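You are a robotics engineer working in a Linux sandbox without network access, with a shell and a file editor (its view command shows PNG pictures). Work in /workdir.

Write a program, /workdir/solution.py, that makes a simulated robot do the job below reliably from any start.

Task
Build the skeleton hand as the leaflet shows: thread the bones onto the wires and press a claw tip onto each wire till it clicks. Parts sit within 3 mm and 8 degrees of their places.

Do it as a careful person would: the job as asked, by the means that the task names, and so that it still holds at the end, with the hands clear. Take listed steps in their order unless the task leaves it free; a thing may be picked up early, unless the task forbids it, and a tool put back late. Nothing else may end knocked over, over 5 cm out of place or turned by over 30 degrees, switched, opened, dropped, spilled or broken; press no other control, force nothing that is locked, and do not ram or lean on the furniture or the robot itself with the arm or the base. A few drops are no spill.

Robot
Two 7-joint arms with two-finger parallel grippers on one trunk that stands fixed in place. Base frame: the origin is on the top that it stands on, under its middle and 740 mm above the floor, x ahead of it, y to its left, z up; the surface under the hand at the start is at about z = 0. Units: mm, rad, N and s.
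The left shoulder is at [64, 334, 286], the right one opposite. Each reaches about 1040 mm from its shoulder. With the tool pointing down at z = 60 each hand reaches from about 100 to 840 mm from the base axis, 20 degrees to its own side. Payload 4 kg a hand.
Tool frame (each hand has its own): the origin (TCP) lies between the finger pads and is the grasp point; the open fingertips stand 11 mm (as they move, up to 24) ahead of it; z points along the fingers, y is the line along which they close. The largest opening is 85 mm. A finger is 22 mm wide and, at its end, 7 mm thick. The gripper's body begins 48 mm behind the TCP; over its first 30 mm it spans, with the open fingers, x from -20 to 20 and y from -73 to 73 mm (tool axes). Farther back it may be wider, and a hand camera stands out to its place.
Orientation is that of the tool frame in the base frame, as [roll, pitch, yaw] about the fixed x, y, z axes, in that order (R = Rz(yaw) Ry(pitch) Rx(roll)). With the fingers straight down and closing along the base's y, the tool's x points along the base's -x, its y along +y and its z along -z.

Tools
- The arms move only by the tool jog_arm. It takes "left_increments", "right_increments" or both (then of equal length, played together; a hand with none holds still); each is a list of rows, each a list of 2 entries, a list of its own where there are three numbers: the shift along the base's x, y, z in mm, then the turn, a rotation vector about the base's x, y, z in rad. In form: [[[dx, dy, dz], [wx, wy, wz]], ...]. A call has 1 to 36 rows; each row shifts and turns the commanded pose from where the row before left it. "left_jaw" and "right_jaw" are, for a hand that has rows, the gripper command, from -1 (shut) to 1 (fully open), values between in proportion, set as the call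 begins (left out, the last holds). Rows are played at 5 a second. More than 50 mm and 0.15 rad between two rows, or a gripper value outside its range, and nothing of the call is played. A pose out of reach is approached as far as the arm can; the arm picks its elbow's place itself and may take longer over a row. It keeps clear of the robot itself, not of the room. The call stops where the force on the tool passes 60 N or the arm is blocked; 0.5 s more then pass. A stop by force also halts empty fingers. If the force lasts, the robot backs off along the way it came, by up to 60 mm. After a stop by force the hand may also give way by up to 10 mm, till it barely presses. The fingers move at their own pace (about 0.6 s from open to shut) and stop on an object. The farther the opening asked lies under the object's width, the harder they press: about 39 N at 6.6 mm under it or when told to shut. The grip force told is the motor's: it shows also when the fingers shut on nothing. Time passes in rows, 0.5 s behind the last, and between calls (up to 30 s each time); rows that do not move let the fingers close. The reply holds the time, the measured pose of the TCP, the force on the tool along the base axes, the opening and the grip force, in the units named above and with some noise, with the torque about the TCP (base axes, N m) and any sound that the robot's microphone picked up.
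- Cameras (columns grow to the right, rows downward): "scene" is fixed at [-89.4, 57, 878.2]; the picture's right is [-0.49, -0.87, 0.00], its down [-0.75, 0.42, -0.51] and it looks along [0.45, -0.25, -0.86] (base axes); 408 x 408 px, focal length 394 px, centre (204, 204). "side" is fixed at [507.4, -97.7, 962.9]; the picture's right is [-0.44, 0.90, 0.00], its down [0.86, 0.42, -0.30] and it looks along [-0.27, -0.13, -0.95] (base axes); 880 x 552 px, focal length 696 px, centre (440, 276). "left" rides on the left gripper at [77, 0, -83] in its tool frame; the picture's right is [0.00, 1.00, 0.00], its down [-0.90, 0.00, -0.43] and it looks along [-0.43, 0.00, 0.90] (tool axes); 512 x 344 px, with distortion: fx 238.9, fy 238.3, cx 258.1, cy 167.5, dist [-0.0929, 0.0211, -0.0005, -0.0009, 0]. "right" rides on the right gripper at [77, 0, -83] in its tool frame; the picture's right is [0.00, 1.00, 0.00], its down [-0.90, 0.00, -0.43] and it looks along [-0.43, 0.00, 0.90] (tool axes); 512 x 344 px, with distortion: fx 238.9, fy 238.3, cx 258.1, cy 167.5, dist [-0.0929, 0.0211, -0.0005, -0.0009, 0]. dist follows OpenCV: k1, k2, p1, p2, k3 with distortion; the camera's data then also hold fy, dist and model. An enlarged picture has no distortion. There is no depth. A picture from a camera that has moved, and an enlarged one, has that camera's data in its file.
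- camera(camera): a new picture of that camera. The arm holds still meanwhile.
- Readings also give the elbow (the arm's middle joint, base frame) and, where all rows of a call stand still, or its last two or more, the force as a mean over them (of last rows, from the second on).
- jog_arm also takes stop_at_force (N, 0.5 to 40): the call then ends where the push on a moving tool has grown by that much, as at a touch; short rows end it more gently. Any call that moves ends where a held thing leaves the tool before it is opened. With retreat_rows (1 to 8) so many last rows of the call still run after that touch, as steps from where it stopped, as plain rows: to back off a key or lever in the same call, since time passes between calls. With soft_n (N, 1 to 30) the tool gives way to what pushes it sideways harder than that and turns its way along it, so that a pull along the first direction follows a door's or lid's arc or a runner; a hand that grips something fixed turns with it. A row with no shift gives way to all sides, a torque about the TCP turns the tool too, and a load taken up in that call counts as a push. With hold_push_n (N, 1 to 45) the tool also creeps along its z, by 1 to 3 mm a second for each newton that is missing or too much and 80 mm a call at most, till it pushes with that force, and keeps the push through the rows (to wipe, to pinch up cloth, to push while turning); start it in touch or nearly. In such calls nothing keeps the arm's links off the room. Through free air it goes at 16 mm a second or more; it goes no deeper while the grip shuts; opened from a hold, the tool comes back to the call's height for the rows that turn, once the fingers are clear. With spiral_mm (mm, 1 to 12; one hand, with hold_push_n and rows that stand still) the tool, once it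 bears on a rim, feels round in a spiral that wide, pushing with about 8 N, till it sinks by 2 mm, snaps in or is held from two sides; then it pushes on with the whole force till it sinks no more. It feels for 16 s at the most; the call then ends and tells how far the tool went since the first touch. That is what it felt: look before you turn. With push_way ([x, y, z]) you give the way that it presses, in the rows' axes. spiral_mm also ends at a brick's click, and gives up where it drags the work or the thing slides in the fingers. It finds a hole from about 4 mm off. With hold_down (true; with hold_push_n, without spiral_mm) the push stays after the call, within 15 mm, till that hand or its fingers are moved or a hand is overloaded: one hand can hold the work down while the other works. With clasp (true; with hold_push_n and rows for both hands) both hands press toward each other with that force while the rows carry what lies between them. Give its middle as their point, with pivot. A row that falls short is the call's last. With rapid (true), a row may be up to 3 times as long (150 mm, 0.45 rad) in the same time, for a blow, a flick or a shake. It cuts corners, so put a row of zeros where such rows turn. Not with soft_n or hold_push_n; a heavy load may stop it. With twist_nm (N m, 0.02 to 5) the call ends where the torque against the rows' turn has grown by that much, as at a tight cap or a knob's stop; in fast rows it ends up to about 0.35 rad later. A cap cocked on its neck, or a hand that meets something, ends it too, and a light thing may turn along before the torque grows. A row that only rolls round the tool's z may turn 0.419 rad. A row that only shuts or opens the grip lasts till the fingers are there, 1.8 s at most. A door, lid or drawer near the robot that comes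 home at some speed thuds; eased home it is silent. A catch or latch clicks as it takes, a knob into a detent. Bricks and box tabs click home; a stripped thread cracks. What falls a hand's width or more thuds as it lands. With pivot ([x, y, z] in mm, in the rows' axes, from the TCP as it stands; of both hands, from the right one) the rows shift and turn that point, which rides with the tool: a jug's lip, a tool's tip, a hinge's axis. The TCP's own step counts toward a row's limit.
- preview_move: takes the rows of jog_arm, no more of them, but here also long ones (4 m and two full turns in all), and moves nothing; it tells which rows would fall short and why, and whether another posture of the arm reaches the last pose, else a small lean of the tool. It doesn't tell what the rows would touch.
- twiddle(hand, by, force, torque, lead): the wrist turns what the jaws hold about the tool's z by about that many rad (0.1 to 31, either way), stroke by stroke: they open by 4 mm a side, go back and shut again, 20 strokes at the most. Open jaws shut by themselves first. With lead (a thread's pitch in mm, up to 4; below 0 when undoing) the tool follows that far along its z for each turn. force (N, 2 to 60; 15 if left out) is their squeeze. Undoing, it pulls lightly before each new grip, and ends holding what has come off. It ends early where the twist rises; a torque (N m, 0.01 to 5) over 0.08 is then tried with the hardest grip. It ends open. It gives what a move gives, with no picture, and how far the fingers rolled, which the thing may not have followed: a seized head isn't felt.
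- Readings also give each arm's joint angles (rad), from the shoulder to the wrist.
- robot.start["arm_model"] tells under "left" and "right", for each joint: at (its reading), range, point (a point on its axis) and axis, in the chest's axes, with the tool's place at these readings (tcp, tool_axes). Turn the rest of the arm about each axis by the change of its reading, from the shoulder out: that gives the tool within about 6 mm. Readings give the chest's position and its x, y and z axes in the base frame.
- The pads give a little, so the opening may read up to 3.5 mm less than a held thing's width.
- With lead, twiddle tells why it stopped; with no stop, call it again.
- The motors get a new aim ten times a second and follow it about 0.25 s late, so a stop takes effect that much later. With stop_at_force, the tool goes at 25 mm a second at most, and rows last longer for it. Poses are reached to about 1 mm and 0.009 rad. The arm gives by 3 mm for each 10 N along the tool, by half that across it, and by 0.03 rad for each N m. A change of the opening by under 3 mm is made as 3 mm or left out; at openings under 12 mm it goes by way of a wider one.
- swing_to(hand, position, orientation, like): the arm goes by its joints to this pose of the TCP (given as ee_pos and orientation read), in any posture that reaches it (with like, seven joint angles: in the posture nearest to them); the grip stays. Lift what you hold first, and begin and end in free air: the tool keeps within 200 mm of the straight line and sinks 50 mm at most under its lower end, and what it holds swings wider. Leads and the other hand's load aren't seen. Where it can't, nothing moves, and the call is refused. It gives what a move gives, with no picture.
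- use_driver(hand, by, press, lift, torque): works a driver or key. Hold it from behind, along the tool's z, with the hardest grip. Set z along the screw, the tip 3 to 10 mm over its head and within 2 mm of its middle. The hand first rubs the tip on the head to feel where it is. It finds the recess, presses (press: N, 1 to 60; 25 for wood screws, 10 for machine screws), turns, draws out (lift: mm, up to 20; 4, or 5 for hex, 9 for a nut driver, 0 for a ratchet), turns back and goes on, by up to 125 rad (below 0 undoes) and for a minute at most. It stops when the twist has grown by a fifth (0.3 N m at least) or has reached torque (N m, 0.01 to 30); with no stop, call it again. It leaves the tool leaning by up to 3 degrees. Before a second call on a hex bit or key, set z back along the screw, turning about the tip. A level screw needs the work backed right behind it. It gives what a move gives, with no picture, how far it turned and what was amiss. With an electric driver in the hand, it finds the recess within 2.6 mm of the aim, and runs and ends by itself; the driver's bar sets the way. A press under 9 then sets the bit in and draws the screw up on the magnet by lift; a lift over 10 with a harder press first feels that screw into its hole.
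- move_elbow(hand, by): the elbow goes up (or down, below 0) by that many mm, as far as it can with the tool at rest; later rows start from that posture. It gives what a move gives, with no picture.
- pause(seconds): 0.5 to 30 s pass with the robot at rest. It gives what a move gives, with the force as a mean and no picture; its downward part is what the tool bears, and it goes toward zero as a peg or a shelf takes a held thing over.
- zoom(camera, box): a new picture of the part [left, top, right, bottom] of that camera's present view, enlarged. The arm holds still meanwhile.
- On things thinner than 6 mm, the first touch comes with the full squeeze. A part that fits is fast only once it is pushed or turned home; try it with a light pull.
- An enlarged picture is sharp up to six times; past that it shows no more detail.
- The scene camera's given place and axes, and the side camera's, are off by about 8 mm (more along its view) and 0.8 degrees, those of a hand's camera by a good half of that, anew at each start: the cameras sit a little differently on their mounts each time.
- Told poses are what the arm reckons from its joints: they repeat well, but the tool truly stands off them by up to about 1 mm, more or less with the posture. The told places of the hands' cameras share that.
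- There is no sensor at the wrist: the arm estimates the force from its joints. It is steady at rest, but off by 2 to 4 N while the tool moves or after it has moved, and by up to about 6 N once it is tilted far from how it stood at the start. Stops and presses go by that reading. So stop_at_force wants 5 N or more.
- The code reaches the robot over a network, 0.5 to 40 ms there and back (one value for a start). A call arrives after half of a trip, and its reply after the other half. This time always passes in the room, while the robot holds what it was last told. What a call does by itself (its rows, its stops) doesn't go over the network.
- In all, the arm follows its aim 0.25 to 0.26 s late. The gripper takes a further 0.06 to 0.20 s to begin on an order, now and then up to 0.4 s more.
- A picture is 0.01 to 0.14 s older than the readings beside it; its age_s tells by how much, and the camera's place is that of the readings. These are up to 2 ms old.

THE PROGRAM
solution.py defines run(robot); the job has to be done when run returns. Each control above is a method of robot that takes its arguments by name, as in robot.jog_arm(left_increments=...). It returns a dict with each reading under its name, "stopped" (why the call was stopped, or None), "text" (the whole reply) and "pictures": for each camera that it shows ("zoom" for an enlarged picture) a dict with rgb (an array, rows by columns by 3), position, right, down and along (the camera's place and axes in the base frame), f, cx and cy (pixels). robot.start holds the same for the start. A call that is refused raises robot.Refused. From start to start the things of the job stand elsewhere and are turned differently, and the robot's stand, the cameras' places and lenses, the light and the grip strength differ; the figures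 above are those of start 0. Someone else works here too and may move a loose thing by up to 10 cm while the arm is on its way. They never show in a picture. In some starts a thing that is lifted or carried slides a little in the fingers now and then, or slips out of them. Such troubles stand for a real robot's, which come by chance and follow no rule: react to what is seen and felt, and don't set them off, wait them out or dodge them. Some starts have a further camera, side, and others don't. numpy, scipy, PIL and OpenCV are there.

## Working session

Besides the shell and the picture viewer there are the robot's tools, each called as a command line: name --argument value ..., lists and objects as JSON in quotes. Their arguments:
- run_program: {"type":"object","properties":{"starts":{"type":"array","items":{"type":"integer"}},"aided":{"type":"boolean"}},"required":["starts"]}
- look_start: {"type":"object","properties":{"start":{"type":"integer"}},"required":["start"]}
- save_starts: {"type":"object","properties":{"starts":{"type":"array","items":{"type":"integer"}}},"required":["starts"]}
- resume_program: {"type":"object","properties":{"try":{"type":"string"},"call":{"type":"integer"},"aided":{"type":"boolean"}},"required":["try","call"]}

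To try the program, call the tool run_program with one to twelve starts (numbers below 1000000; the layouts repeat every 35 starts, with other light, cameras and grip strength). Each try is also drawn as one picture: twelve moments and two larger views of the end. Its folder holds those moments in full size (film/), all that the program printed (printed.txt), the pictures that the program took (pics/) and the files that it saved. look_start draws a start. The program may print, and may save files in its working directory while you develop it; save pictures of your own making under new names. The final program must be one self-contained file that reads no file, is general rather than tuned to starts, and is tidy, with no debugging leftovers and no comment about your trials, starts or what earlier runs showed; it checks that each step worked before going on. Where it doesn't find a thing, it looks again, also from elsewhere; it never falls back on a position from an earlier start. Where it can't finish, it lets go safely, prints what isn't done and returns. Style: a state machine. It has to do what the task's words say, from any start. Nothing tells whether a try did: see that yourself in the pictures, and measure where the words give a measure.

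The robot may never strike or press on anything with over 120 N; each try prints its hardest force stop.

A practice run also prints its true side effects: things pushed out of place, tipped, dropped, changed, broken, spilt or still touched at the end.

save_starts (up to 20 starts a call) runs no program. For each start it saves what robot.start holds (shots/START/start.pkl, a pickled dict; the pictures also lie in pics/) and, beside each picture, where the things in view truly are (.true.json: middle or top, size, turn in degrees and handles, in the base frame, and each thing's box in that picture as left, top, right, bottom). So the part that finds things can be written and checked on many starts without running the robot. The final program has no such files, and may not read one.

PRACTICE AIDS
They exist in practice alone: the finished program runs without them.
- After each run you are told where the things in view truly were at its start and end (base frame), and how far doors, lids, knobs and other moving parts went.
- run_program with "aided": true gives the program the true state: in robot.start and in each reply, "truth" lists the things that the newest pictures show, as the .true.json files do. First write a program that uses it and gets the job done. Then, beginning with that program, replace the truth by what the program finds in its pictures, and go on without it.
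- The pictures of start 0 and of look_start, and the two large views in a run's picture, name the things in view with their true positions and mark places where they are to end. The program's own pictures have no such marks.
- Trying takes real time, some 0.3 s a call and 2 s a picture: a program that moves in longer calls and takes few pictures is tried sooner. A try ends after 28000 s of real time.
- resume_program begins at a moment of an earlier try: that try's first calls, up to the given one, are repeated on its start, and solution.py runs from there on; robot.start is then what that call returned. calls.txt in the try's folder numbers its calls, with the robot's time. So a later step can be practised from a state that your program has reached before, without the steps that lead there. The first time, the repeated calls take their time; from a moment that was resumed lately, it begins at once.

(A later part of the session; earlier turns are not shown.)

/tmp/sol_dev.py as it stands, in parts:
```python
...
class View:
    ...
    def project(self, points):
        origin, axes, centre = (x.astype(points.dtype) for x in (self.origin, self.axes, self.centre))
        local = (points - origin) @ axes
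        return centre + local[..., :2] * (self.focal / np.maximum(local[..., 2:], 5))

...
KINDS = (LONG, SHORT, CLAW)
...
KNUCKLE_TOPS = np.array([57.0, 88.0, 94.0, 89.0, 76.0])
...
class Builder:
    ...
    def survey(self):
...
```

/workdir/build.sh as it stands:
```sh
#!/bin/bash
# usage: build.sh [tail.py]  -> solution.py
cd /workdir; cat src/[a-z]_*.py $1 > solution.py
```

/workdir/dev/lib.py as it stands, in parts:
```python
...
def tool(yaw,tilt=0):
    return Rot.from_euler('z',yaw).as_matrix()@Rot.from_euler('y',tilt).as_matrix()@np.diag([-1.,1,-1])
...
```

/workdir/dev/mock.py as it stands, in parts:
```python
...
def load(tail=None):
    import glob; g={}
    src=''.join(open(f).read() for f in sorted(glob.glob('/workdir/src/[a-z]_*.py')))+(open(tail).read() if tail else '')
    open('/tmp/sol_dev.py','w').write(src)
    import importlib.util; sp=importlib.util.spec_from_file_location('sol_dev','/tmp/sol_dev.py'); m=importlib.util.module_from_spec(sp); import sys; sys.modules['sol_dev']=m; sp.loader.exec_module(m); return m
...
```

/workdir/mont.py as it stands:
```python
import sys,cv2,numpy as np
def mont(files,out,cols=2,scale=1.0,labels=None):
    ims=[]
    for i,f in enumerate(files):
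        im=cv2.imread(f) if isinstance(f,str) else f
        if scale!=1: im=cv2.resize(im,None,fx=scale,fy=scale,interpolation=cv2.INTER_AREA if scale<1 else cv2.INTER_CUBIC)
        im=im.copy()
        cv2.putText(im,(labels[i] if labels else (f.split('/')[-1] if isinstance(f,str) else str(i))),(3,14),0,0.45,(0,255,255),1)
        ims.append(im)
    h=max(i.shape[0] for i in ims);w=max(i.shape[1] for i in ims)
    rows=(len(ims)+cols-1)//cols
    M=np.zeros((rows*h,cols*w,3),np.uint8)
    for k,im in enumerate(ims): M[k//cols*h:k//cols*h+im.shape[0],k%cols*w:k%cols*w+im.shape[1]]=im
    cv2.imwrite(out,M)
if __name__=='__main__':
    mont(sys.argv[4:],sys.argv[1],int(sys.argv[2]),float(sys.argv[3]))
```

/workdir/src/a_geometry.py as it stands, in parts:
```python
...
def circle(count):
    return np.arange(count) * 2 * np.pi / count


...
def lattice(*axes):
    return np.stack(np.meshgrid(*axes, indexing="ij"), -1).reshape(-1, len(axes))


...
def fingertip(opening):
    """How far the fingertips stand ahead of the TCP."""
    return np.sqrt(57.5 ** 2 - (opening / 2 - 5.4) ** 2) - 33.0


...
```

```bash
cd /workdir; ./py - <<'E'
from dev.ed import ed
ed('h','STEPS = [(kind, wire) for kind in KINDS for wire in np.argsort(KNUCKLE_TOPS) if','STEPS = [(kind, wire) for kind in KINDS for wire in np.argsort(KNUCKLE_TOPS).tolist() if')
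E
./build.sh dev/t_log.py; cut -c1-260 runs/017_start0/log.txt | head -50; ls runs/017_start0
```

```text
[0] t=0 RISE right ('long bone', 0)
[2] t=2 SURVEY right ('long bone', 0)
   palm [ 296.81 -195.94   -0.11] -1.566 (np.float64(695.0), np.float64(-780.0)) [('l', 415, -210, 21, 1.0, 0.88), ('l', 216, -144, 20, 1.0, 0.87), ('l', 207, -333, 21, 1.0, 0.87), ('l', 341, -323, 22, 1.0, 0.86), ('l', 380, -258, 21, 1.0, 0.85), ('s', 454, -1
[85] t=63 CHOOSE left ('long bone', 0)
   grip left mount part [ 216.2  -144.26   19.8 ] [0.   0.01 1.  ] tcp [ 216.2  -144.26   25.92] z [-0. -0. -1.] y [-0.26  0.97  0.  ] 36.0 cpu 0.1
[85] t=63 INSPECT left ('long bone', 0)
     fit inspect [87, 89] d [0.74 1.03 2.3 ] r [ 0.8  -0.28 -1.7 ] like [0.92, 0.94]
   grip left mount part [ 216.94 -143.23   22.1 ] [-0. -0.  1.] tcp [ 216.94 -143.23   28.02] z [-0. -0. -1.] y [-0.26  0.97  0.  ] 36.0 cpu 0.5
[89] t=90 PICK left ('long bone', 0)
     fit pick [91] d [-0.29  0.09 -0.02] r [-0.1   0.15  0.01] like [0.9]
[97] t=99 CARRY left ('long bone', 0)
[97] t=99 AIM left ('long bone', 0)
     fit refit_held [99] d [-0.07  0.53 -0.65] r [ 0.23 -0.04  0.01] like [0.7]
     fit refit_held [101] d [-0.05  0.22 -0.06] r [-0.16  0.    0.  ] like [0.72]
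     fit refit_palm [99, 101] d [-0.3   1.11  0.91] r [ 0.05 -0.   -0.49] like [0.92, 0.91]
     fit refit_held [104] d [-0.11  0.24  0.14] r [ 0.05 -0.01  0.  ] like [0.67]
     fit palm_stays [104] d [ 0.41 -0.25 -0.  ] r [0.   0.   0.31] like [0.82]
[107] t=112 THREAD left ('long bone', 0)
     move [296.6, -123.3, 130.5] F [1.4, 0.0, 0.6] w 19.9  []
     move [296.6, -123.3, 86.1] F [1.0, -1.5, -0.6] w 19.9  []
     fit palm_stays [110] d [ 0.53 -1.09  0.  ] r [0.   0.   0.37] like [0.93]
     move [296.6, -123.3, 86.1] F [0.7, -1.3, -0.5] w 32.8  []
     move [296.1, -123.3, 165.3] F [-0.5, 1.1, -1.1] w 32.8  []
[112] t=118 CHECK left ('long bone', 0)
Traceback (most recent call last):
  File "solution.py", line 1671, in g
    try: r = f(self)
             ~^^^^^^
  File "solution.py", line 1599, in check
    bench.palm = bare.bearing(wire, kind)
                 ~~~~~~~~~~~~^^^^^^^^^^^^
  File "solution.py", line 860, in bearing
    return Palm(self.place, self.yaw, [stack + (kind,) * (i == wire) for i, stack in enumerate(self.stacks)])
                                               ~~~~~~~~^~~~~~~~~~~~~
TypeError: can't multiply sequence by non-int of type 'numpy.bool'

bench1.pkl
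calls.txt
f0087_inspect.jpg
f0089_inspect.jpg
f0091_pick.jpg
f0099_refit_held.jpg
f0099_refit_palm.jpg
f0101_refit_held.jpg
f0101_refit_palm.jpg
f0104_palm_stays.jpg
f0104_refit_held.jpg
f0110_palm_stays.jpg
film
film.png
log.txt
pics
printed.txt
solution.py
```

run_program --starts '[0,8]'

```text
start 0: the program ran to its end; ended at 1479 s after 1378 calls; force stops 0; side effects: none; picture: runs/018_start0/film.png
truly, at the start (base frame, mm): bony palm middle [297.0, -195.0, 87.0], turned -90.0 degrees; long finger bone middle [217.0, -144.0, 21.0], turned -39.0 degrees; long finger bone middle [207.0, -332.0, 21.0], turned 56.0 degrees; long finger bone middle [415.0, -210.0, 21.0], turned 117.0 degrees; long finger bone middle [340.0, -323.0, 21.0], turned 40.0 degrees; long finger bone middle [380.0, -258.0, 21.0], turned 156.0 degrees; short finger bone middle [210.0, -34.0, 14.0], turned -168.0 degrees; short finger bone middle [199.0, -236.0, 14.0], turned -9.0 degrees; short finger bone middle [454.0, -101.0, 14.0], turned -85.0 degrees; short finger bone middle [222.0, -405.0, 14.0], turned 158.0 degrees; claw tip middle [417.0, -81.0, 7.0], turned 30.0 degrees; claw tip middle [434.0, -169.0, 7.0], turned -82.0 degrees; claw tip middle [299.0, -65.0, 7.0], turned -112.0 degrees; claw tip middle [497.0, -487.0, 7.0], turned -11.0 degrees; claw tip middle [170.0, -394.0, 7.0], turned -159.0 degrees; drying board middle [347.0, -395.0, 10.0], turned -90.0 degrees
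truly, at the end (base frame, mm): bony palm middle [297.0, -195.0, 87.0], turned -90.0 degrees; long finger bone middle [297.0, -124.0, 79.0], turned 33.0 degrees; long finger bone middle [207.0, -332.0, 21.0], turned 56.0 degrees; long finger bone middle [297.0, -162.0, 109.0], turned 131.0 degrees; long finger bone middle [297.0, -230.0, 110.0], turned 41.0 degrees; long finger bone middle [298.0, -263.0, 98.0], turned 100.0 degrees; short finger bone middle [210.0, -34.0, 14.0], turned -168.0 degrees; short finger bone middle [199.0, -236.0, 14.0], turned -9.0 degrees; short finger bone middle [454.0, -101.0, 14.0], turned -85.0 degrees; short finger bone middle [222.0, -405.0, 14.0], turned 158.0 degrees; claw tip middle [417.0, -81.0, 7.0], turned 30.0 degrees; claw tip middle [434.0, -169.0, 7.0], turned -82.0 degrees; claw tip middle [299.0, -65.0, 7.0], turned -112.0 degrees; claw tip middle [497.0, -487.0, 7.0], turned -11.0 degrees; claw tip middle [170.0, -394.0, 7.0], turned -159.0 degrees
pick: there is no clear way for the arm
pick: there is no clear way for the arm
pick: there is no clear way for the arm
pick: there is no clear way for the arm
pick: there is no clear way for the arm
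pick: there is no clear way for the arm
pick: there is no clear way for the arm
pick: there is no clear way for the arm
pick: there is no clear way for the arm
pick: there is no clear way for the arm
pick: there is no clear way for the arm
pick: there is no clear way for the arm
pick: there is no clear way for the arm
pick: there is no clear way for the arm
Not done: the long bone of the middle finger.
Not done: the short bone of the little finger.
Not done: the short bone of the index finger.
Not done: the short bone of the ring finger.
Not done: the short bone of the middle finger.
Not done: the claw tip of the thumb.
Not done: the claw tip of the little finger.
Not done: the claw tip of the index finger.
Not done: the claw tip of the ring finger.
Not done: the claw tip of the middle finger.

start 8: the program ran to its end; ended at 1792 s after 1713 calls; force stops 0; side effects: none; picture: runs/018_start8/film.png
truly, at the start (base frame, mm): bony palm middle [227.0, -178.0, 87.0], turned 35.0 degrees; long finger bone middle [446.0, -15.0, 21.0], turned -154.0 degrees; long finger bone middle [459.0, -399.0, 10.0], turned 59.0 degrees; long finger bone middle [153.0, 14.0, 10.0], turned -66.0 degrees; long finger bone middle [260.0, -368.0, 33.0], turned -99.0 degrees; long finger bone middle [385.0, -347.0, 21.0], turned 170.0 degrees; short finger bone middle [461.0, 140.0, 14.0], turned 116.0 degrees; short finger bone middle [414.0, -438.0, 14.0], turned -140.0 degrees; short finger bone middle [150.0, 108.0, 10.0], turned 98.0 degrees; short finger bone middle [474.0, -226.0, 14.0], turned -123.0 degrees; claw tip middle [470.0, -184.0, 7.0], turned -3.0 degrees; claw tip middle [419.0, -71.0, 7.0], turned -122.0 degrees; claw tip middle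 [467.0, -58.0, 7.0], turned 118.0 degrees; claw tip middle [394.0, -248.0, 7.0], turned -145.0 degrees; claw tip middle [317.0, -36.0, 7.0], turned 156.0 degrees; pin cap middle [419.0, 162.0, 7.0], turned -90.0 degrees
truly, at the end (base frame, mm): bony palm middle [227.0, -178.0, 87.0], turned 35.0 degrees; long finger bone middle [169.0, -218.0, 79.0], turned -167.0 degrees; long finger bone middle [228.0, -177.0, 115.0], turned 59.0 degrees; long finger bone middle [255.0, -157.0, 110.0], turned 136.0 degrees; long finger bone middle [200.0, -196.0, 109.0], turned 163.0 degrees; long finger bone middle [282.0, -138.0, 98.0], turned -113.0 degrees; short finger bone middle [200.0, -196.0, 144.0], turned 103.0 degrees; short finger bone middle [255.0, -157.0, 145.0], turned -32.0 degrees; short finger bone middle [227.0, -177.0, 150.0], turned -64.0 degrees; short finger bone middle [282.0, -138.0, 133.0], turned -129.0 degrees; claw tip middle [470.0, -184.0, 7.0], turned -3.0 degrees; claw tip middle [419.0, -71.0, 7.0], turned -122.0 degrees; claw tip middle [380.0, 59.0, 7.0], turned -105.0 degrees; claw tip middle [348.0, -32.0, 18.0], turned -143.0 degrees; claw tip middle [249.0, -243.0, 7.0], turned -93.0 degrees
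inspect: there is no place to look from
set_down: stopped in row 25 (right hand): the held thing left the tool; the commanded pose is now the measured one
pick: stopped in row 2 (left hand): the held thing left the tool; the commanded pose is now the measured one
Not done: the claw tip of the thumb.
Not done: the claw tip of the little finger.
Not done: the claw tip of the index finger.
Not done: the claw tip of the ring finger.
Not done: the claw tip of the middle finger.
```

```bash
cd /workdir; grep -n -m3 -B12 -A6 TROUBLE runs/018_start0/log.txt | cut -c1-250 | head -80
```

```text
76-[169] t=177 CHECK left ('long bone', 1)
77-     move [431.2, -130.2, 170.8] F [0.9, -0.4, 0.2] w 33.6  []
78-     move [162.9, -129.0, 171.4] F [0.7, 1.4, 0.1] w 33.6  []
79-     fit refit_palm [171, 173] d [ 0.4  -0.06  0.01] r [ 0.06 -0.02  0.25] like [0.89, 0.89]
80-     fills 0.96
81-     fills 0.96
82-[173] t=183 CHOOSE left ('long bone', 3)
83-   grip left mount part [ 340.74 -323.08   22.11] [0.   0.02 1.  ] tcp [ 340.74 -323.08   28.03] z [-0. -0. -1.] y [-1.  0.  0.] 36.0 cpu 0.1
84-[173] t=183 INSPECT left ('long bone', 3)
85-     fit inspect [175, 177] d [-0.82  0.79 -0.35] r [ 1.25 -0.17 -1.14] like [0.95, 0.94]
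86-   grip left mount part [ 339.92 -322.28   21.76] [-0. -0.  1.] tcp [ 339.92 -322.28   27.68] z [-0. -0. -1.] y [-1.  0.  0.] 36.0 cpu 0.4
87-[177] t=188 PICK left ('long bone', 3)
88:   TROUBLE there is no clear way for the arm [ 292.2 -290.9  153.6] [ 1.29  1.    0.26  0.75 -0.22  1.42  0.45]
89-[177] t=188 RECOVER left ('long bone', 3)
90-[179] t=191 SURVEY left ('long bone', 3)
91-   palm [ 297.   -195.64    0.36] -1.565 (np.float64(695.0), np.float64(-780.0)) [('l', 207, -332, 21, 1.0, 0.88), ('l', 341, -323, 21, 1.0, 0.87), ('s', 454, -100, 13, 1.0, 0.89), ('s', 209, -34, 13, 1.0, 0.87), ('s', 222, -405, 14, 1.0, 0.86), (
92-[260] t=242 CHOOSE right ('long bone', 3)
93-   grip right mount part [ 340.57 -323.25   21.45] [0.   0.01 1.  ] tcp [ 340.57 -323.25   35.27] z [ 0.  0. -1.] y [ 1. -0.  0.] 36.0 cpu 0.1
94-[260] t=242 INSPECT right ('long bone', 3)
--
112-[284] t=290 CHECK right ('long bone', 3)
113-     move [432.4, -261.9, 170.9] F [0.1, -2.1, 3.9] w 33.3  []
114-     move [369.7, -346.6, 170.5] F [2.2, -0.5, 3.0] w 33.3  []
115-     fit refit_palm [286, 288] d [ 0.45 -0.28  0.37] r [-0.04 -0.07 -0.38] like [0.87, 0.88]
116-     fills 0.95
117-     fills 0.96
118-[288] t=295 CHOOSE right ('long bone', 2)
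119-   grip left mount part [ 207.07 -332.46   21.28] [0.01 0.01 1.  ] tcp [ 207.07 -332.46   27.2 ] z [-0. -0. -1.] y [-0.87  0.5   0.  ] 36.0 cpu 0.3
120-[289] t=301 INSPECT left ('long bone', 2)
121-     fit inspect [292, 294] d [-0.02  1.06 -0.53] r [ 0.76 -0.51 -1.27] like [0.94, 0.94]
122-   grip left mount part [ 207.05 -331.39   20.75] [-0. -0.  1.] tcp [ 207.05 -331.39   26.67] z [-0. -0. -1.] y [-0.87  0.5   0.  ] 36.0 cpu 0.6
123-[294] t=315 PICK left ('long bone', 2)
124:   TROUBLE there is no clear way for the arm [ 255.5 -300.4  153.4] [ 1.53  1.06  0.86  0.8  -0.73  1.5   0.61]
125-[294] t=315 RECOVER left ('long bone', 2)
126-[296] t=318 SURVEY left ('long bone', 2)
127-   palm [ 297.01 -195.88    0.25] -1.566 (np.float64(695.0), np.float64(-780.0)) [('l', 207, -333, 21, 1.0, 0.86), ('s', 454, -100, 13, 1.0, 0.91), ('s', 209, -34, 13, 1.0, 0.88), ('s', 198, -237, 12, 1.0, 0.87), ('s', 222, -405, 14, 1.0, 0.86), 
128-[380] t=373 CHOOSE right ('long bone', 2)
129-   grip left mount part [ 207.01 -332.54   21.26] [0.02 0.02 1.  ] tcp [ 207.01 -332.54   27.18] z [-0. -0. -1.] y [-0.87  0.5   0.  ] 36.0 cpu 0.3
130-[381] t=401 INSPECT left ('long bone', 2)
131-     fit inspect [384, 386] d [ 0.03  1.29 -0.36] r [ 1.23 -1.19  1.18] like [0.95, 0.93]
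132-   grip left mount part [ 207.04 -331.25   20.9 ] [-0.  0.  1.] tcp [ 207.04 -331.25   26.82] z [-0. -0. -1.] y [-0.87  0.5   0.  ] 36.0 cpu 0.7
133-[386] t=416 PICK left ('long bone', 2)
134:   TROUBLE there is no clear way for the arm [ 254.5 -301.5  153.9] [ 1.23  0.99 -0.13  0.76  0.11  1.39  0.25]
135-[386] t=416 RECOVER left ('long bone', 2)
136-[388] t=419 SURVEY left ('long bone', 2)
137-   palm [ 296.96 -195.93    0.12] -1.566 (np.float64(695.0), np.float64(-780.0)) [('l', 207, -333, 20, 1.0, 0.88), ('s', 454, -100, 13, 1.0, 0.9), ('s', 198, -237, 12, 1.0, 0.87), ('s', 209, -34, 13, 1.0, 0.87), ('s', 222, -406, 14, 1.0, 0.86), (
138-[469] t=470 CHOOSE right ('long bone', 2)
139-   grip left mount part [ 206.79 -332.8    20.43] [0.   0.01 1.  ] tcp [ 206.79 -332.8    26.34] z [-0. -0. -1.] y [-0.87  0.5   0.  ] 36.0 cpu 0.3
140-[470] t=492 INSPECT left ('long bone', 2)
```

```bash
cd /workdir; awk '/claw tip/{f=1} f' runs/018_start8/log.txt | grep -v '^     move' | cut -c1-220 | head -150
```

```text
[526] t=626 CHOOSE right ('claw tip', 0)
   grip right stand part [319.93 -42.36   8.96] [-0.35  0.87 -0.35] tcp [315.11 -30.45  24.56] z [ 0.31 -0.76 -0.57] y [-0.93 -0.38  0.  ] 34.0 cpu 0.2
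[526] t=626 INSPECT right ('claw tip', 0)
     fit inspect [528, 530] d [ 0.17 -0.35  0.14] r [ 3.69  0.7  -0.07] like [0.95, 0.95]
   grip right stand part [320.09 -42.71   9.1 ] [-0.35  0.89 -0.29] tcp [316.01 -32.45  24.56] z [ 0.3  -0.76 -0.57] y [-0.93 -0.37  0.  ] 34.0 cpu 0.7
[530] t=632 PICK right ('claw tip', 0)
     fit pick [532] d [ 0.18  0.5  -0.03] r [0.06 0.06 0.06] like [0.98]
[538] t=641 CARRY right ('claw tip', 0)
[538] t=641 SET_DOWN right ('claw tip', 0)
     fit refit_held [540] d [0.89 0.28 0.01] r [-0.95  0.47 -0.08] like [0.59]
[544] t=653 CHOOSE right ('claw tip', 0)
   grip left mount part [ 394.32 -141.97   10.2 ] [0. 0. 1.] tcp [ 394.32 -141.97   28.32] z [ 0.  0. -1.] y [ 0.97 -0.26  0.  ] 34.0 cpu 0.2
[545] t=660 INSPECT left ('claw tip', 0)
     fit inspect [548, 550] d [ 0.4  -0.03  0.13] r [ 2.99 -1.93  0.05] like [0.0, 0.0]
[550] t=675 SURVEY left ('claw tip', 0)
   palm [ 227.64 -176.11    0.94] 0.62 (np.float64(745.0), np.float64(-730.0)) [('c', 400, -173, 9, -0.31, 0.9), ('c', 465, -178, 8, -0.31, 0.9), ('c', 427, -68, 8, -0.26, 0.89), ('c', 402, -249, 8, -0.26, 0.88), ('c', 4
[631] t=722 CHOOSE right ('claw tip', 0)
   grip right stand part [474.14 -60.14   8.1 ] [-0.9   0.3  -0.32] tcp [464.42 -56.84  26.56] z [ 0.67 -0.23 -0.71] y [0.32 0.95 0.  ] 34.0 cpu 0.4
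[631] t=722 INSPECT right ('claw tip', 0)
     fit inspect [633, 635] d [0.04 0.86 2.23] r [0.29 1.53 0.26] like [0.96, 0.95]
   grip right stand part [474.18 -59.28  10.33] [-0.91  0.3  -0.29] tcp [462.05 -55.24  27.49] z [ 0.67 -0.22 -0.71] y [0.32 0.95 0.  ] 34.0 cpu 0.5
[635] t=740 PICK right ('claw tip', 0)
     fit pick [637] d [-2.37 -0.84 -0.09] r [0.03 0.28 0.17] like [0.81]
[643] t=751 CARRY right ('claw tip', 0)
[643] t=751 SET_DOWN right ('claw tip', 0)
   TROUBLE stopped in row 25 (right hand): the held thing left the tool; the commanded pose is now the measured one [425.1  26.7  72.3] [ 1.79  1.4   1.22  1.42 -0.3   1.12 -1.66]
[644] t=757 RECOVER right ('claw tip', 0)
[646] t=760 SURVEY right ('claw tip', 0)
   palm [ 227.84 -175.74    1.01] 0.617 (np.float64(745.0), np.float64(-730.0)) [('c', 401, -174, 7, -0.32, 0.9), ('c', 384, 53, 9, -0.36, 0.89), ('c', 465, -178, 8, -0.31, 0.89), ('c', 427, -68, 8, -0.29, 0.88), ('c', 4
[730] t=810 CHOOSE left ('claw tip', 0)
   grip left lay part [ 401.16 -174.24    6.8 ] [ 0.7  -0.64 -0.32] tcp [ 395.16 -168.78   26.25] z [ 0. -0. -1.] y [-0.67 -0.74  0.  ] 34.0 cpu 0.7
[730] t=810 INSPECT left ('claw tip', 0)
     fit inspect [732, 734] d [-0.64  0.48 -0.36] r [-0.4  -1.92  0.45] like [0.96, 0.91]
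   grip left lay part [ 400.52 -173.76    6.45] [ 0.72 -0.63 -0.29] tcp [ 396.82 -170.48   25.29] z [ 0. -0. -1.] y [-0.66 -0.75  0.  ] 34.0 cpu 0.7
[734] t=832 PICK left ('claw tip', 0)
     fit pick [736] d [-0.38  0.25  0.03] r [-0.08 -0.13  0.07] like [0.84]
[740] t=840 CARRY left ('claw tip', 0)
[740] t=840 SET_DOWN left ('claw tip', 0)
     fit refit_held [742] d [-0.23  0.09  1.62] r [ 0.41 -0.33  0.17] like [0.79]
[746] t=850 CHOOSE left ('claw tip', 0)
   grip left stand part [ 305.8  -251.49   11.43] [ 0.68  0.68 -0.28] tcp [ 314.81 -242.43   28.53] z [-0.5  -0.5  -0.71] y [ 0.71 -0.71  0.  ] 34.0 cpu 0.4
[746] t=850 INSPECT left ('claw tip', 0)
     fit inspect [748, 750] d [3.53 0.49 1.85] r [-0.88  0.52  1.15] like [0.95, 0.91]
   grip left stand part [ 309.34 -250.99   13.28] [ 0.66  0.69 -0.29] tcp [ 318.18 -241.76   30.44] z [-0.49 -0.51 -0.71] y [ 0.72 -0.69  0.  ] 34.0 cpu 0.7
[750] t=857 PICK left ('claw tip', 0)
     fit pick [752] d [ 0.51  1.27 -0.03] r [-0.25  0.13 -0.22] like [0.67]
   TROUBLE stopped in row 2 (left hand): the held thing left the tool; the commanded pose is now the measured one [ 318.1 -239.4   52.9] [ 0.96  1.06  0.34  1.35 -1.23  1.21 -0.84]
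[758] t=869 RECOVER left ('claw tip', 0)
[760] t=872 SURVEY left ('claw tip', 0)
   palm [ 227.85 -175.77    1.26] 0.615 (np.float64(745.0), np.float64(-730.0)) [('c', 427, -68, 8, -0.24, 0.88), ('c', 384, 53, 9, -0.35, 0.88), ('c', 403, -249, 8, -0.29, 0.87), ('c', 465, -179, 8, -0.33, 0.86), ('c', 
[841] t=918 CHOOSE right ('claw tip', 0)
   grip right lay part [ 402.57 -249.18    8.13] [-0.95  0.14 -0.29] tcp [ 407.61 -249.94   28.21] z [-0.34  0.05 -0.94] y [-0.15 -0.99  0.  ] 34.0 cpu 0.7
[841] t=918 INSPECT right ('claw tip', 0)
     fit inspect [843, 845] d [-0.42  1.9  -0.4 ] r [-0.45  1.06 -0.09] like [0.92, 0.92]
   grip right lay part [ 402.15 -247.28    7.73] [-0.95  0.14 -0.27] tcp [ 407.21 -248.03   28.21] z [-0.34  0.05 -0.94] y [-0.15 -0.99  0.  ] 34.0 cpu 0.6
[845] t=940 PICK right ('claw tip', 0)
     fit pick [847] d [-0.94  0.56  0.03] r [0.   0.05 0.03] like [0.62]
[853] t=949 CARRY right ('claw tip', 0)
[853] t=949 SET_DOWN right ('claw tip', 0)
     fit refit_held [855] d [-0.64  1.39  0.98] r [-0.15 -1.23  0.58] like [0.86]
[859] t=957 CHOOSE right ('claw tip', 0)
   grip left stand part [ 460.5  -318.32   10.83] [-0.96 -0.01 -0.28] tcp [ 449.46 -318.47   25.79] z [ 0.82  0.01 -0.57] y [ 0.01 -1.    0.  ] 34.0 cpu 0.8
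[860] t=964 INSPECT left ('claw tip', 0)
     fit inspect [863, 865] d [ 1.07 -0.29 -0.16] r [-1.44 -0.38 -1.14] like [0.89, 0.94]
   grip left stand part [ 461.57 -318.62   10.66] [-0.96 -0.   -0.29] tcp [ 450.53 -318.63   25.65] z [ 0.82  0.   -0.57] y [ 0. -1.  0.] 34.0 cpu 0.7
[865] t=976 PICK left ('claw tip', 0)
     fit pick [870] d [ 0.43  0.08 -0.02] r [-0.01  0.02  0.04] like [0.96]
[876] t=993 CARRY left ('claw tip', 0)
[876] t=993 SET_DOWN left ('claw tip', 0)
     fit refit_held [881] d [-0.22 -0.56  1.01] r [ 2.15 -0.85  0.02] like [0.56]
[885] t=1011 CHOOSE left ('claw tip', 0)
   grip left mount part [ 350.52 -252.19   10.2 ] [0. 0. 1.] tcp [ 350.52 -252.19   28.32] z [ 0. -0. -1.] y [-0. -1.  0.] 34.0 cpu 0.1
[885] t=1011 INSPECT left ('claw tip', 0)
     fit inspect [887, 889] d [-1.85  1.31  0.31] r [-5.14  0.21  0.2 ] like [0.0, 0.0]
[889] t=1018 SURVEY left ('claw tip', 0)
   palm [ 227.27 -176.53    0.17] 0.616 (np.float64(745.0), np.float64(-730.0)) [('c', 427, -68, 7, -0.26, 0.89), ('c', 364, -224, 6, -0.34, 0.89), ('c', 384, 53, 9, -0.34, 0.88), ('c', 465, -179, 8, -0.33, 0.88), ('c', 
[970] t=1064 CHOOSE right ('claw tip', 0)
   grip right lay part [ 363.59 -224.15    6.09] [ 0.94 -0.07 -0.34] tcp [ 360.55 -223.91   28.18] z [-0.34  0.03 -0.94] y [-0.08 -1.    0.  ] 34.0 cpu 0.8
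[970] t=1064 INSPECT right ('claw tip', 0)
     fit inspect [972, 974] d [0.16 2.82 3.93] r [ 0.04 -4.13  1.11] like [0.93, 0.96]
   grip right lay part [ 363.75 -221.33   10.03] [ 0.96 -0.05 -0.27] tcp [ 362.14 -221.24   29.83] z [-0.34  0.02 -0.94] y [-0.06 -1.    0.  ] 34.0 cpu 0.7
[974] t=1087 PICK right ('claw tip', 0)
     fit pick [976] d [ 0.97  0.2  -0.  ] r [0.05 0.06 0.17] like [0.82]
[982] t=1096 CARRY right ('claw tip', 0)
[982] t=1096 SET_DOWN right ('claw tip', 0)
     fit refit_held [984] d [-0.24  1.06 -0.52] r [ 0.38 -0.34  0.12] like [0.6]
[988] t=1105 CHOOSE right ('claw tip', 0)
   grip right stand part [ 327.77 -252.39   10.01] [ 0.67  0.69 -0.27] tcp [ 336.73 -243.29   27.1 ] z [-0.5  -0.5  -0.71] y [ 0.71 -0.7   0.  ] 34.0 cpu 0.4
[988] t=1105 INSPECT right ('claw tip', 0)
     fit inspect [990, 992] d [-0.1  -0.09 -1.1 ] r [-0.6  -0.21 -0.51] like [0.97, 0.92]
   grip right stand part [ 327.67 -252.48    8.91] [ 0.68  0.68 -0.28] tcp [ 336.74 -243.48   26.57] z [-0.5  -0.5  -0.71] y [ 0.7  -0.71  0.  ] 34.0 cpu 0.6
[992] t=1109 PICK right ('claw tip', 0)
     fit pick [994] d [ 0.87  0.61 -0.03] r [-0.07  0.18  0.29] like [0.82]
[998] t=1116 CARRY right ('claw tip', 0)
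[998] t=1116 SET_DOWN right ('claw tip', 0)
     fit refit_held [1003] d [ 1.19  1.03 -0.31] r [-0.62 -0.22 -0.02] like [0.73]
[1007] t=1132 CHOOSE right ('claw tip', 0)
   grip left mount part [350.26 -32.17  10.2 ] [0. 0. 1.] tcp [350.26 -32.17  28.32] z [ 0. -0. -1.] y [-0. -1.  0.] 34.0 cpu 0.2
[1008] t=1140 INSPECT left ('claw tip', 0)
     fit inspect [1010, 1012] d [-2.76  1.03 -0.08] r [0.15 0.55 0.17] like [0.57, 0.5]
[1012] t=1149 SURVEY left ('claw tip', 0)
   palm [ 227.95 -176.2     1.11] 0.622 (np.float64(745.0), np.float64(-730.0)) [('c', 465, -178, 8, -0.32, 0.9), ('c', 427, -68, 9, -0.27, 0.88), ('c', 383, 53, 10, -0.33, 0.87), ('c', 241, -243, 8, -0.33, 0.85), ('c', 
[1093] t=1197 CHOOSE right ('claw tip', 0)
   grip left mount part [347.73 -31.18   7.36] [-0.   -0.01  1.  ] tcp [347.73 -31.18  25.92] z [ 0.  0. -1.] y [ 0.71 -0.71  0.  ] 34.0 cpu 0.2
[1094] t=1216 INSPECT left ('claw tip', 0)
     fit inspect [1099, 1101] d [-0.9  -0.06  1.18] r [-0.47 -0.11 -0.62] like [0.53, 0.62]
[1101] t=1232 SURVEY left ('claw tip', 0)
   palm [ 227.62 -175.92    0.77] 0.62 (np.float64(745.0), np.float64(-730.0)) [('c', 427, -68, 9, -0.32, 0.89), ('c', 465, -178, 9, -0.32, 0.89), ('c', 383, 53, 9, -0.32, 0.88), ('c', 242, -242, 10, -0.33, 0.87), ('c', 
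[1182] t=1277 CHOOSE right ('claw tip', 0)
   grip left mount part [347.55 -31.4    7.39] [-0.02 -0.    1.  ] tcp [347.55 -31.4   25.92] z [ 0.  0. -1.] y [ 0.71 -0.71  0.  ] 34.0 cpu 0.2
[1183] t=1294 INSPECT left ('claw tip', 0)
     fit inspect [1185, 1187] d [-1.03 -0.21 -0.51] r [0.43 0.5  0.95] like [0.56, 0.66]
[1187] t=1303 SURVEY left ('claw tip', 0)
   palm [ 227.63 -175.79    0.79] 0.619 (np.float64(745.0), np.float64(-730.0)) [('c', 465, -178, 8, -0.32, 0.89), ('c', 383, 53, 10, -0.34, 0.89), ('c', 427, -68, 9, -0.27, 0.89), ('c', 242, -242, 11, -0.35, 0.87), ('c'
[1268] t=1349 CHOOSE right ('claw tip', 0)
   grip left mount part [347.68 -31.13   7.61] [-0.    0.01  1.  ] tcp [347.68 -31.13  25.92] z [ 0.  0. -1.] y [ 0.71 -0.71  0.  ] 34.0 cpu 0.1
[1269] t=1365 INSPECT left ('claw tip', 0)
     fit inspect [1274, 1276] d [-0.63  0.01  1.18] r [ 0.8  -0.21 -0.3 ] like [0.51, 0.62]
[1276] t=1380 SURVEY left ('claw tip', 0)
   palm [ 227.78 -176.09    0.88] 0.618 (np.float64(745.0), np.float64(-730.0)) [('c', 465, -178, 9, -0.32, 0.89), ('c', 427, -68, 9, -0.29, 0.89), ('c', 383, 53, 10, -0.34, 0.87), ('c', 242, -242, 10, -0.31, 0.86), ('c'
[1357] t=1428 CHOOSE right ('claw tip', 0)
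   grip left mount part [347.9  -30.95   7.7 ] [-0.01 -0.    1.  ] tcp [347.9  -30.95  25.92] z [ 0.  0. -1.] y [ 0.71 -0.71  0.  ] 34.0 cpu 0.1
[1358] t=1445 INSPECT left ('claw tip', 0)
     fit inspect [1360, 1362] d [-1.24  0.05  1.99] r [0.22 0.74 0.21] like [0.51, 0.66]
[1362] t=1454 SURVEY left ('claw tip', 0)
   palm [ 227.3  -176.      0.89] 0.615 (np.float64(745.0), np.float64(-730.0)) [('c', 427, -68, 8, -0.29, 0.89), ('c', 465, -178, 8, -0.31, 0.88), ('c', 383, 53, 9, -0.35, 0.87), ('c', 242, -242, 10, -0.33, 0.86), ('c',
[1443] t=1502 CHOOSE right ('claw tip', 0)
   grip left mount part [347.51 -31.11   8.36] [-0.01  0.02  1.  ] tcp [347.51 -31.11  26.48] z [ 0.  0. -1.] y [ 0.71 -0.71  0.  ] 34.0 cpu 0.2
[1444] t=1524 INSPECT left ('claw tip', 0)
     fit inspect [1449, 1451] d [-0.27 -0.04  0.74] r [ 1.63  0.51 -0.49] like [0.48, 0.65]
[1451] t=1538 SURVEY left ('claw tip', 0)
   palm [ 227.55 -175.92    0.95] 0.617 (np.float64(745.0), np.float64(-730.0)) [('c', 383, 53, 10, -0.33, 0.89), ('c', 427, -68, 8, -0.28, 0.89), ('c', 465, -178, 9, -0.32, 0.89), ('c', 241, -242, 9, -0.28, 0.86), ('c',
[1532] t=1587 CHOOSE right ('claw tip', 0)
   grip left mount part [347.74 -31.     7.95] [-0. -0.  1.] tcp [347.74 -31.    26.07] z [ 0.  0. -1.] y [ 0.71 -0.71  0.  ] 34.0 cpu 0.2
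[1533] t=1610 INSPECT left ('claw tip', 0)
     fit inspect [1535, 1537] d [-0.45 -0.16  1.24] r [-0.01 -0.21  0.22] like [0.52, 0.63]
[1537] t=1620 SURVEY left ('claw tip', 0)
   palm [ 227.45 -176.25    0.3 ] 0.617 (np.float64(745.0), np.float64(-730.0)) [('c', 427, -68, 8, -0.24, 0.89), ('c', 383, 53, 10, -0.34, 0.88), ('c', 465, -178, 9, -0.33, 0.88), ('c', 242, -242, 8, -0.27, 0.87), ('c',
[1618] t=1669 CHOOSE right ('claw tip', 0)
   grip left mount part [347.52 -30.95   7.  ] [-0.   -0.02  1.  ] tcp [347.52 -30.95  25.92] z [ 0.  0. -1.] y [ 0.71 -0.71  0.  ] 34.0 cpu 0.2
[1619] t=1692 INSPECT left ('claw tip', 0)
     fit inspect [1624, 1626] d [-0.42 -0.13  1.37] r [-0.68 -0.05 -0.23] like [0.51, 0.64]
[1626] t=1706 SURVEY left ('claw tip', 0)
   palm [ 228.07 -176.52    0.56] 0.622 (np.float64(745.0), np.float64(-730.0)) [('c', 465, -178, 8, -0.32, 0.89), ('c', 427, -68, 7, -0.24, 0.88), ('c', 384, 53, 9, -0.32, 0.86), ('c', 242, -243, 8, -0.29, 0.84), ('c', 
[1707] t=1755 CHOOSE right ('claw tip', 0)
   grip left mount part [347.97 -31.46   7.07] [-0.02  0.01  1.  ] tcp [347.97 -31.46  25.92] z [ 0.  0. -1.] y [ 0.71 -0.71  0.  ] 34.0 cpu 0.2
[1708] t=1774 INSPECT left ('claw tip', 0)
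     fit inspect [1710, 1712] d [-0.86  0.09  2.38] r [0.75 0.07 0.47] like [0.57, 0.6]
[1712] t=1784 SURVEY left ('claw tip', 0)
   palm [ 228.07 -176.52    0.56] 0.622 (np.float64(745.0), np.float64(-730.0)) [('c', 465, -178, 8, -0.32, 0.89), ('c', 427, -68, 7, -0.24, 0.88), ('c', 384, 53, 9, -0.32, 0.86), ('c', 242, -243, 8, -0.29, 0.84), ('c', 
```

```bash
cd /workdir; cat dev/mont.py; ls runs/018_start8/*.jpg | awk -F/ '{print $3}' | awk '$0>="f0528"' | head -60 | tr '\n' ' '
```

```text
f0528_inspect.jpg f0530_inspect.jpg f0532_pick.jpg f0540_refit_held.jpg f0548_inspect.jpg f0550_inspect.jpg f0633_inspect.jpg f0635_inspect.jpg f0637_pick.jpg f0732_inspect.jpg f0734_inspect.jpg f0736_pick.jpg f0742_refit_held.jpg f0748_inspect.jpg f0750_inspect.jpg f0752_pick.jpg f0843_inspect.jpg f0845_inspect.jpg f0847_pick.jpg f0855_refit_held.jpg f0863_inspect.jpg f0865_inspect.jpg f0870_pick.jpg f0881_refit_held.jpg f0887_inspect.jpg f0889_inspect.jpg f0972_inspect.jpg f0974_inspect.jpg f0976_pick.jpg f0984_refit_held.jpg f0990_inspect.jpg f0992_inspect.jpg f0994_pick.jpg f1003_refit_held.jpg f1010_inspect.jpg f1012_inspect.jpg f1099_inspect.jpg f1101_inspect.jpg f1185_inspect.jpg f1187_inspect.jpg f1274_inspect.jpg f1276_inspect.jpg f1360_inspect.jpg f1362_inspect.jpg f1449_inspect.jpg f1451_inspect.jpg f1535_inspect.jpg f1537_inspect.jpg f1624_inspect.jpg f1626_inspect.jpg f1710_inspect.jpg f1712_inspect.jpg cat: dev/mont.py: No such file or directory
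```

```bash
cd /workdir; cat mont.py; cat > dev/mm.py <<'E'
import sys,cv2,numpy as np,glob,os
# usage: mm.py out cols width files...
out,cols,w=sys.argv[1],int(sys.argv[2]),int(sys.argv[3]); ims=[]
for f in sys.argv[4:]:
    im=cv2.imread(f); h=int(w*0.672); im=cv2.resize(im,(w,h),interpolation=cv2.INTER_AREA); cv2.putText(im,'/'.join(f.split('/')[-2:])[-34:],(4,14),0,.45,(0,255,255),1); ims.append(im)
while len(ims)%cols: ims.append(ims[0]*0)
cv2.imwrite(out,np.vstack([np.hstack(ims[i:i+cols]) for i in range(0,len(ims),cols)]))
E
R=runs/018_start8; ./py dev/mm.py v/a.png 3 520 $R/f0532_pick.jpg $R/f0540_refit_held.jpg $R/f0548_inspect.jpg $R/f0881_refit_held.jpg $R/f1003_refit_held.jpg $R/f1010_inspect.jpg $R/f1012_inspect.jpg $R/f1099_inspect.jpg $R/f1101_inspect.jpg
```

```text
import sys,cv2,numpy as np
def mont(files,out,cols=2,scale=1.0,labels=None):
    ims=[]
    for i,f in enumerate(files):
        im=cv2.imread(f) if isinstance(f,str) else f
        if scale!=1: im=cv2.resize(im,None,fx=scale,fy=scale,interpolation=cv2.INTER_AREA if scale<1 else cv2.INTER_CUBIC)
        im=im.copy()
        cv2.putText(im,(labels[i] if labels else (f.split('/')[-1] if isinstance(f,str) else str(i))),(3,14),0,0.45,(0,255,255),1)
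        ims.append(im)
    h=max(i.shape[0] for i in ims);w=max(i.shape[1] for i in ims)
    rows=(len(ims)+cols-1)//cols
    M=np.zeros((rows*h,cols*w,3),np.uint8)
    for k,im in enumerate(ims): M[k//cols*h:k//cols*h+im.shape[0],k%cols*w:k%cols*w+im.shape[1]]=im
    cv2.imwrite(out,M)
if __name__=='__main__':
    mont(sys.argv[4:],sys.argv[1],int(sys.argv[2]),float(sys.argv[3]))
```

View /workdir/v/a.png

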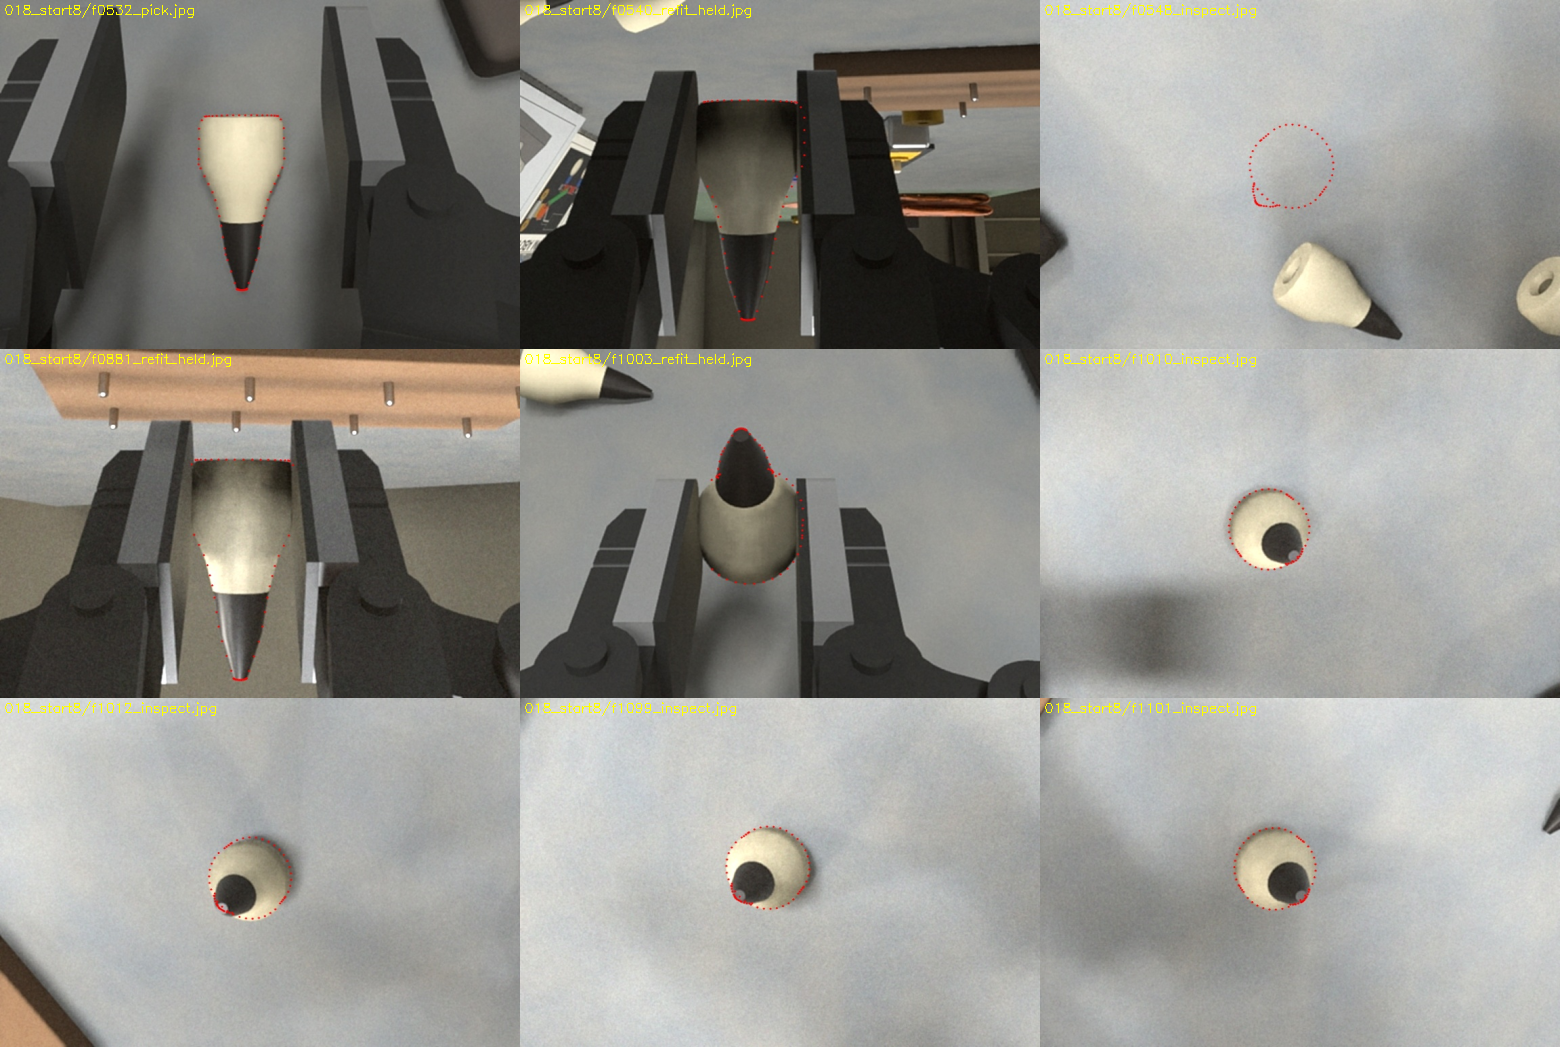

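```bash
cd /workdir; sed -n '530,548p' runs/018_start8/calls.txt | cut -c1-330; grep -n -A8 'SET_DOWN right' runs/018_start8/log.txt | sed -n '1,200p' | grep -A7 '\[538\]\|\[998\]' | cut -c1-200; grep -A8 '\[876\] t=993 SET' runs/018_start8/log.txt | cut -c1-200
```

```text
530 631.9 s zoom
531 634.4 s jog_arm
532 634.4 s zoom
533 635.1 s jog_arm
534 635.9 s jog_arm
535 636.6 s jog_arm
536 639.1 s jog_arm
537 640.0 s jog_arm
538 640.9 s jog_arm
539 647.3 s jog_arm
540 647.3 s zoom
541 649.6 s jog_arm
542 650.9 s jog_arm
543 651.8 s jog_arm
544 652.7 s jog_arm
545 659.6 s jog_arm
546 665.7 s jog_arm
547 672.2 s jog_arm
548 672.2 s zoom
293:[538] t=641 SET_DOWN right ('claw tip', 0)
294-     fit refit_held [540] d [0.89 0.28 0.01] r [-0.95  0.47 -0.08] like [0.59]
295-[544] t=653 CHOOSE right ('claw tip', 0)
296-   grip left mount part [ 394.32 -141.97   10.2 ] [0. 0. 1.] tcp [ 394.32 -141.97   28.32] z [ 0.  0. -1.] y [ 0.97 -0.26  0.  ] 34.0 cpu 0.2
297-[545] t=660 INSPECT left ('claw tip', 0)
298-     fit inspect [548, 550] d [ 0.4  -0.03  0.13] r [ 2.99 -1.93  0.05] like [0.0, 0.0]
299-[550] t=675 SURVEY left ('claw tip', 0)
300-   palm [ 227.64 -176.11    0.94] 0.62 (np.float64(745.0), np.float64(-730.0)) [('c', 400, -173, 9, -0.31, 0.9), ('c', 465, -178, 8, -0.31, 0.9), ('c', 427, -68, 8, -0.26, 0.89), ('c', 402, -249, 
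--
381:[998] t=1116 SET_DOWN right ('claw tip', 0)
382-     fit refit_held [1003] d [ 1.19  1.03 -0.31] r [-0.62 -0.22 -0.02] like [0.73]
383-[1007] t=1132 CHOOSE right ('claw tip', 0)
384-   grip left mount part [350.26 -32.17  10.2 ] [0. 0. 1.] tcp [350.26 -32.17  28.32] z [ 0. -0. -1.] y [-0. -1.  0.] 34.0 cpu 0.2
385-[1008] t=1140 INSPECT left ('claw tip', 0)
386-     fit inspect [1010, 1012] d [-2.76  1.03 -0.08] r [0.15 0.55 0.17] like [0.57, 0.5]
387-[1012] t=1149 SURVEY left ('claw tip', 0)
388-   palm [ 227.95 -176.2     1.11] 0.622 (np.float64(745.0), np.float64(-730.0)) [('c', 465, -178, 8, -0.32, 0.9), ('c', 427, -68, 9, -0.27, 0.88), ('c', 383, 53, 10, -0.33, 0.87), ('c', 241, -243,
[876] t=993 SET_DOWN left ('claw tip', 0)
     fit refit_held [881] d [-0.22 -0.56  1.01] r [ 2.15 -0.85  0.02] like [0.56]
[885] t=1011 CHOOSE left ('claw tip', 0)
   grip left mount part [ 350.52 -252.19   10.2 ] [0. 0. 1.] tcp [ 350.52 -252.19   28.32] z [ 0. -0. -1.] y [-0. -1.  0.] 34.0 cpu 0.1
[885] t=1011 INSPECT left ('claw tip', 0)
     fit inspect [887, 889] d [-1.85  1.31  0.31] r [-5.14  0.21  0.2 ] like [0.0, 0.0]
[889] t=1018 SURVEY left ('claw tip', 0)
   palm [ 227.27 -176.53    0.17] 0.616 (np.float64(745.0), np.float64(-730.0)) [('c', 427, -68, 7, -0.26, 0.89), ('c', 364, -224, 6, -0.34, 0.89), ('c', 384, 53, 9, -0.34, 0.88), ('c', 465, -179, 8, 
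[970] t=1064 CHOOSE right ('claw tip', 0)
```

```bash
cd /workdir; cat dev/t_survey.py | tail -22; cat > dev/t_fing.py <<'E'
from dev.data import *
m=load(); ims=[]
for s in (0,8,12):
    st,eyes,groups,fing,pts=survey(m,s)
    for h in m.HANDS:
        v=fing[h][0][0]; k=2
        im=cv2.resize(v.rgb[:,:,::-1],None,fx=k,fy=k,interpolation=cv2.INTER_CUBIC); im=cv2.convertScaleAbs(im,alpha=min(3,230/np.percentile(im,99)))
        tip=m.fingertip(v.opening)
        for sy in(-1,1):
            for x,y,z in m.lattice([-11,11],[0,7.5],[0,37.5]):
                u=v.project(v.tcp+v.tool@np.array([x,sy*(v.opening/2+y),tip-z])); cv2.circle(im,tuple((((u+.5)*k-.5)*8).astype(int)),16,(0,0,255),-1,cv2.LINE_AA,3)
        ims.append(im); print(s,h,v.opening,len(fing[h]),len(fing[h][0]),v.focal)
mont(ims,'v/a.png',2,.8,[str(i) for i in range(6)])
E
./py dev/t_fing.py
```

```text
    for h in HANDS:
        s = 1 if h == 'right' else -1
        for x, y, z, yaw, tilt in SURVEY:
            p = np.array([x, s * y + (0 if s > 0 else 60), z], float); R = tool_axes(s * yaw, tilt); r = room(h)
            e = r.ease(p, R, 20)[0]
            if e < 0: print('skip', h, p); continue
            q = d.arms[h].inverse(p[None], R[None])[0][0]; t = time.time()
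            try: d.travel(r, p, R, 20)
            except Trouble as ex: print('TROUBLE', h, p, ex); continue
            P('  want', q.round(2), 'e %.2f' % e, 'real %.1f' % (time.time() - t)); say('at', h)
            pics = []
            for b in TILES:
                rp = robot.zoom(camera=h, box=b); pics.append(rp['pictures']['zoom'])
            log.append(dict(hand=h, pics=pics, state={k: v for k, v in d.state.items() if k not in ('pictures', 'text')}))
        for w in (60, 20):
            d.jaws(h, w); rp = robot.zoom(camera=h, box=[150, 150, 362, 292])
            log.append(dict(hand=h, finger=True, pics=[rp['pictures']['zoom']], state={k: v for k, v in d.state.items() if k not in ('pictures', 'text')}))
        t = time.time()
        try: d.go(room(h), PARKED * d.arms[h].signs)
        except Trouble as ex: print('TROUBLE', ex)
        say('park %.1f' % (time.time() - t), h)
    pickle.dump(dict(log=log, start=robot.start), open('log.pkl', 'wb'))
0 right 59.9 2 1 552.4
0 left 60.5 2 1 552.4
8 right 59.5 2 1 552.4
8 left 59.5 2 1 552.4
12 right 60.1 2 1 552.4
12 left 60.3 2 1 552.4
```

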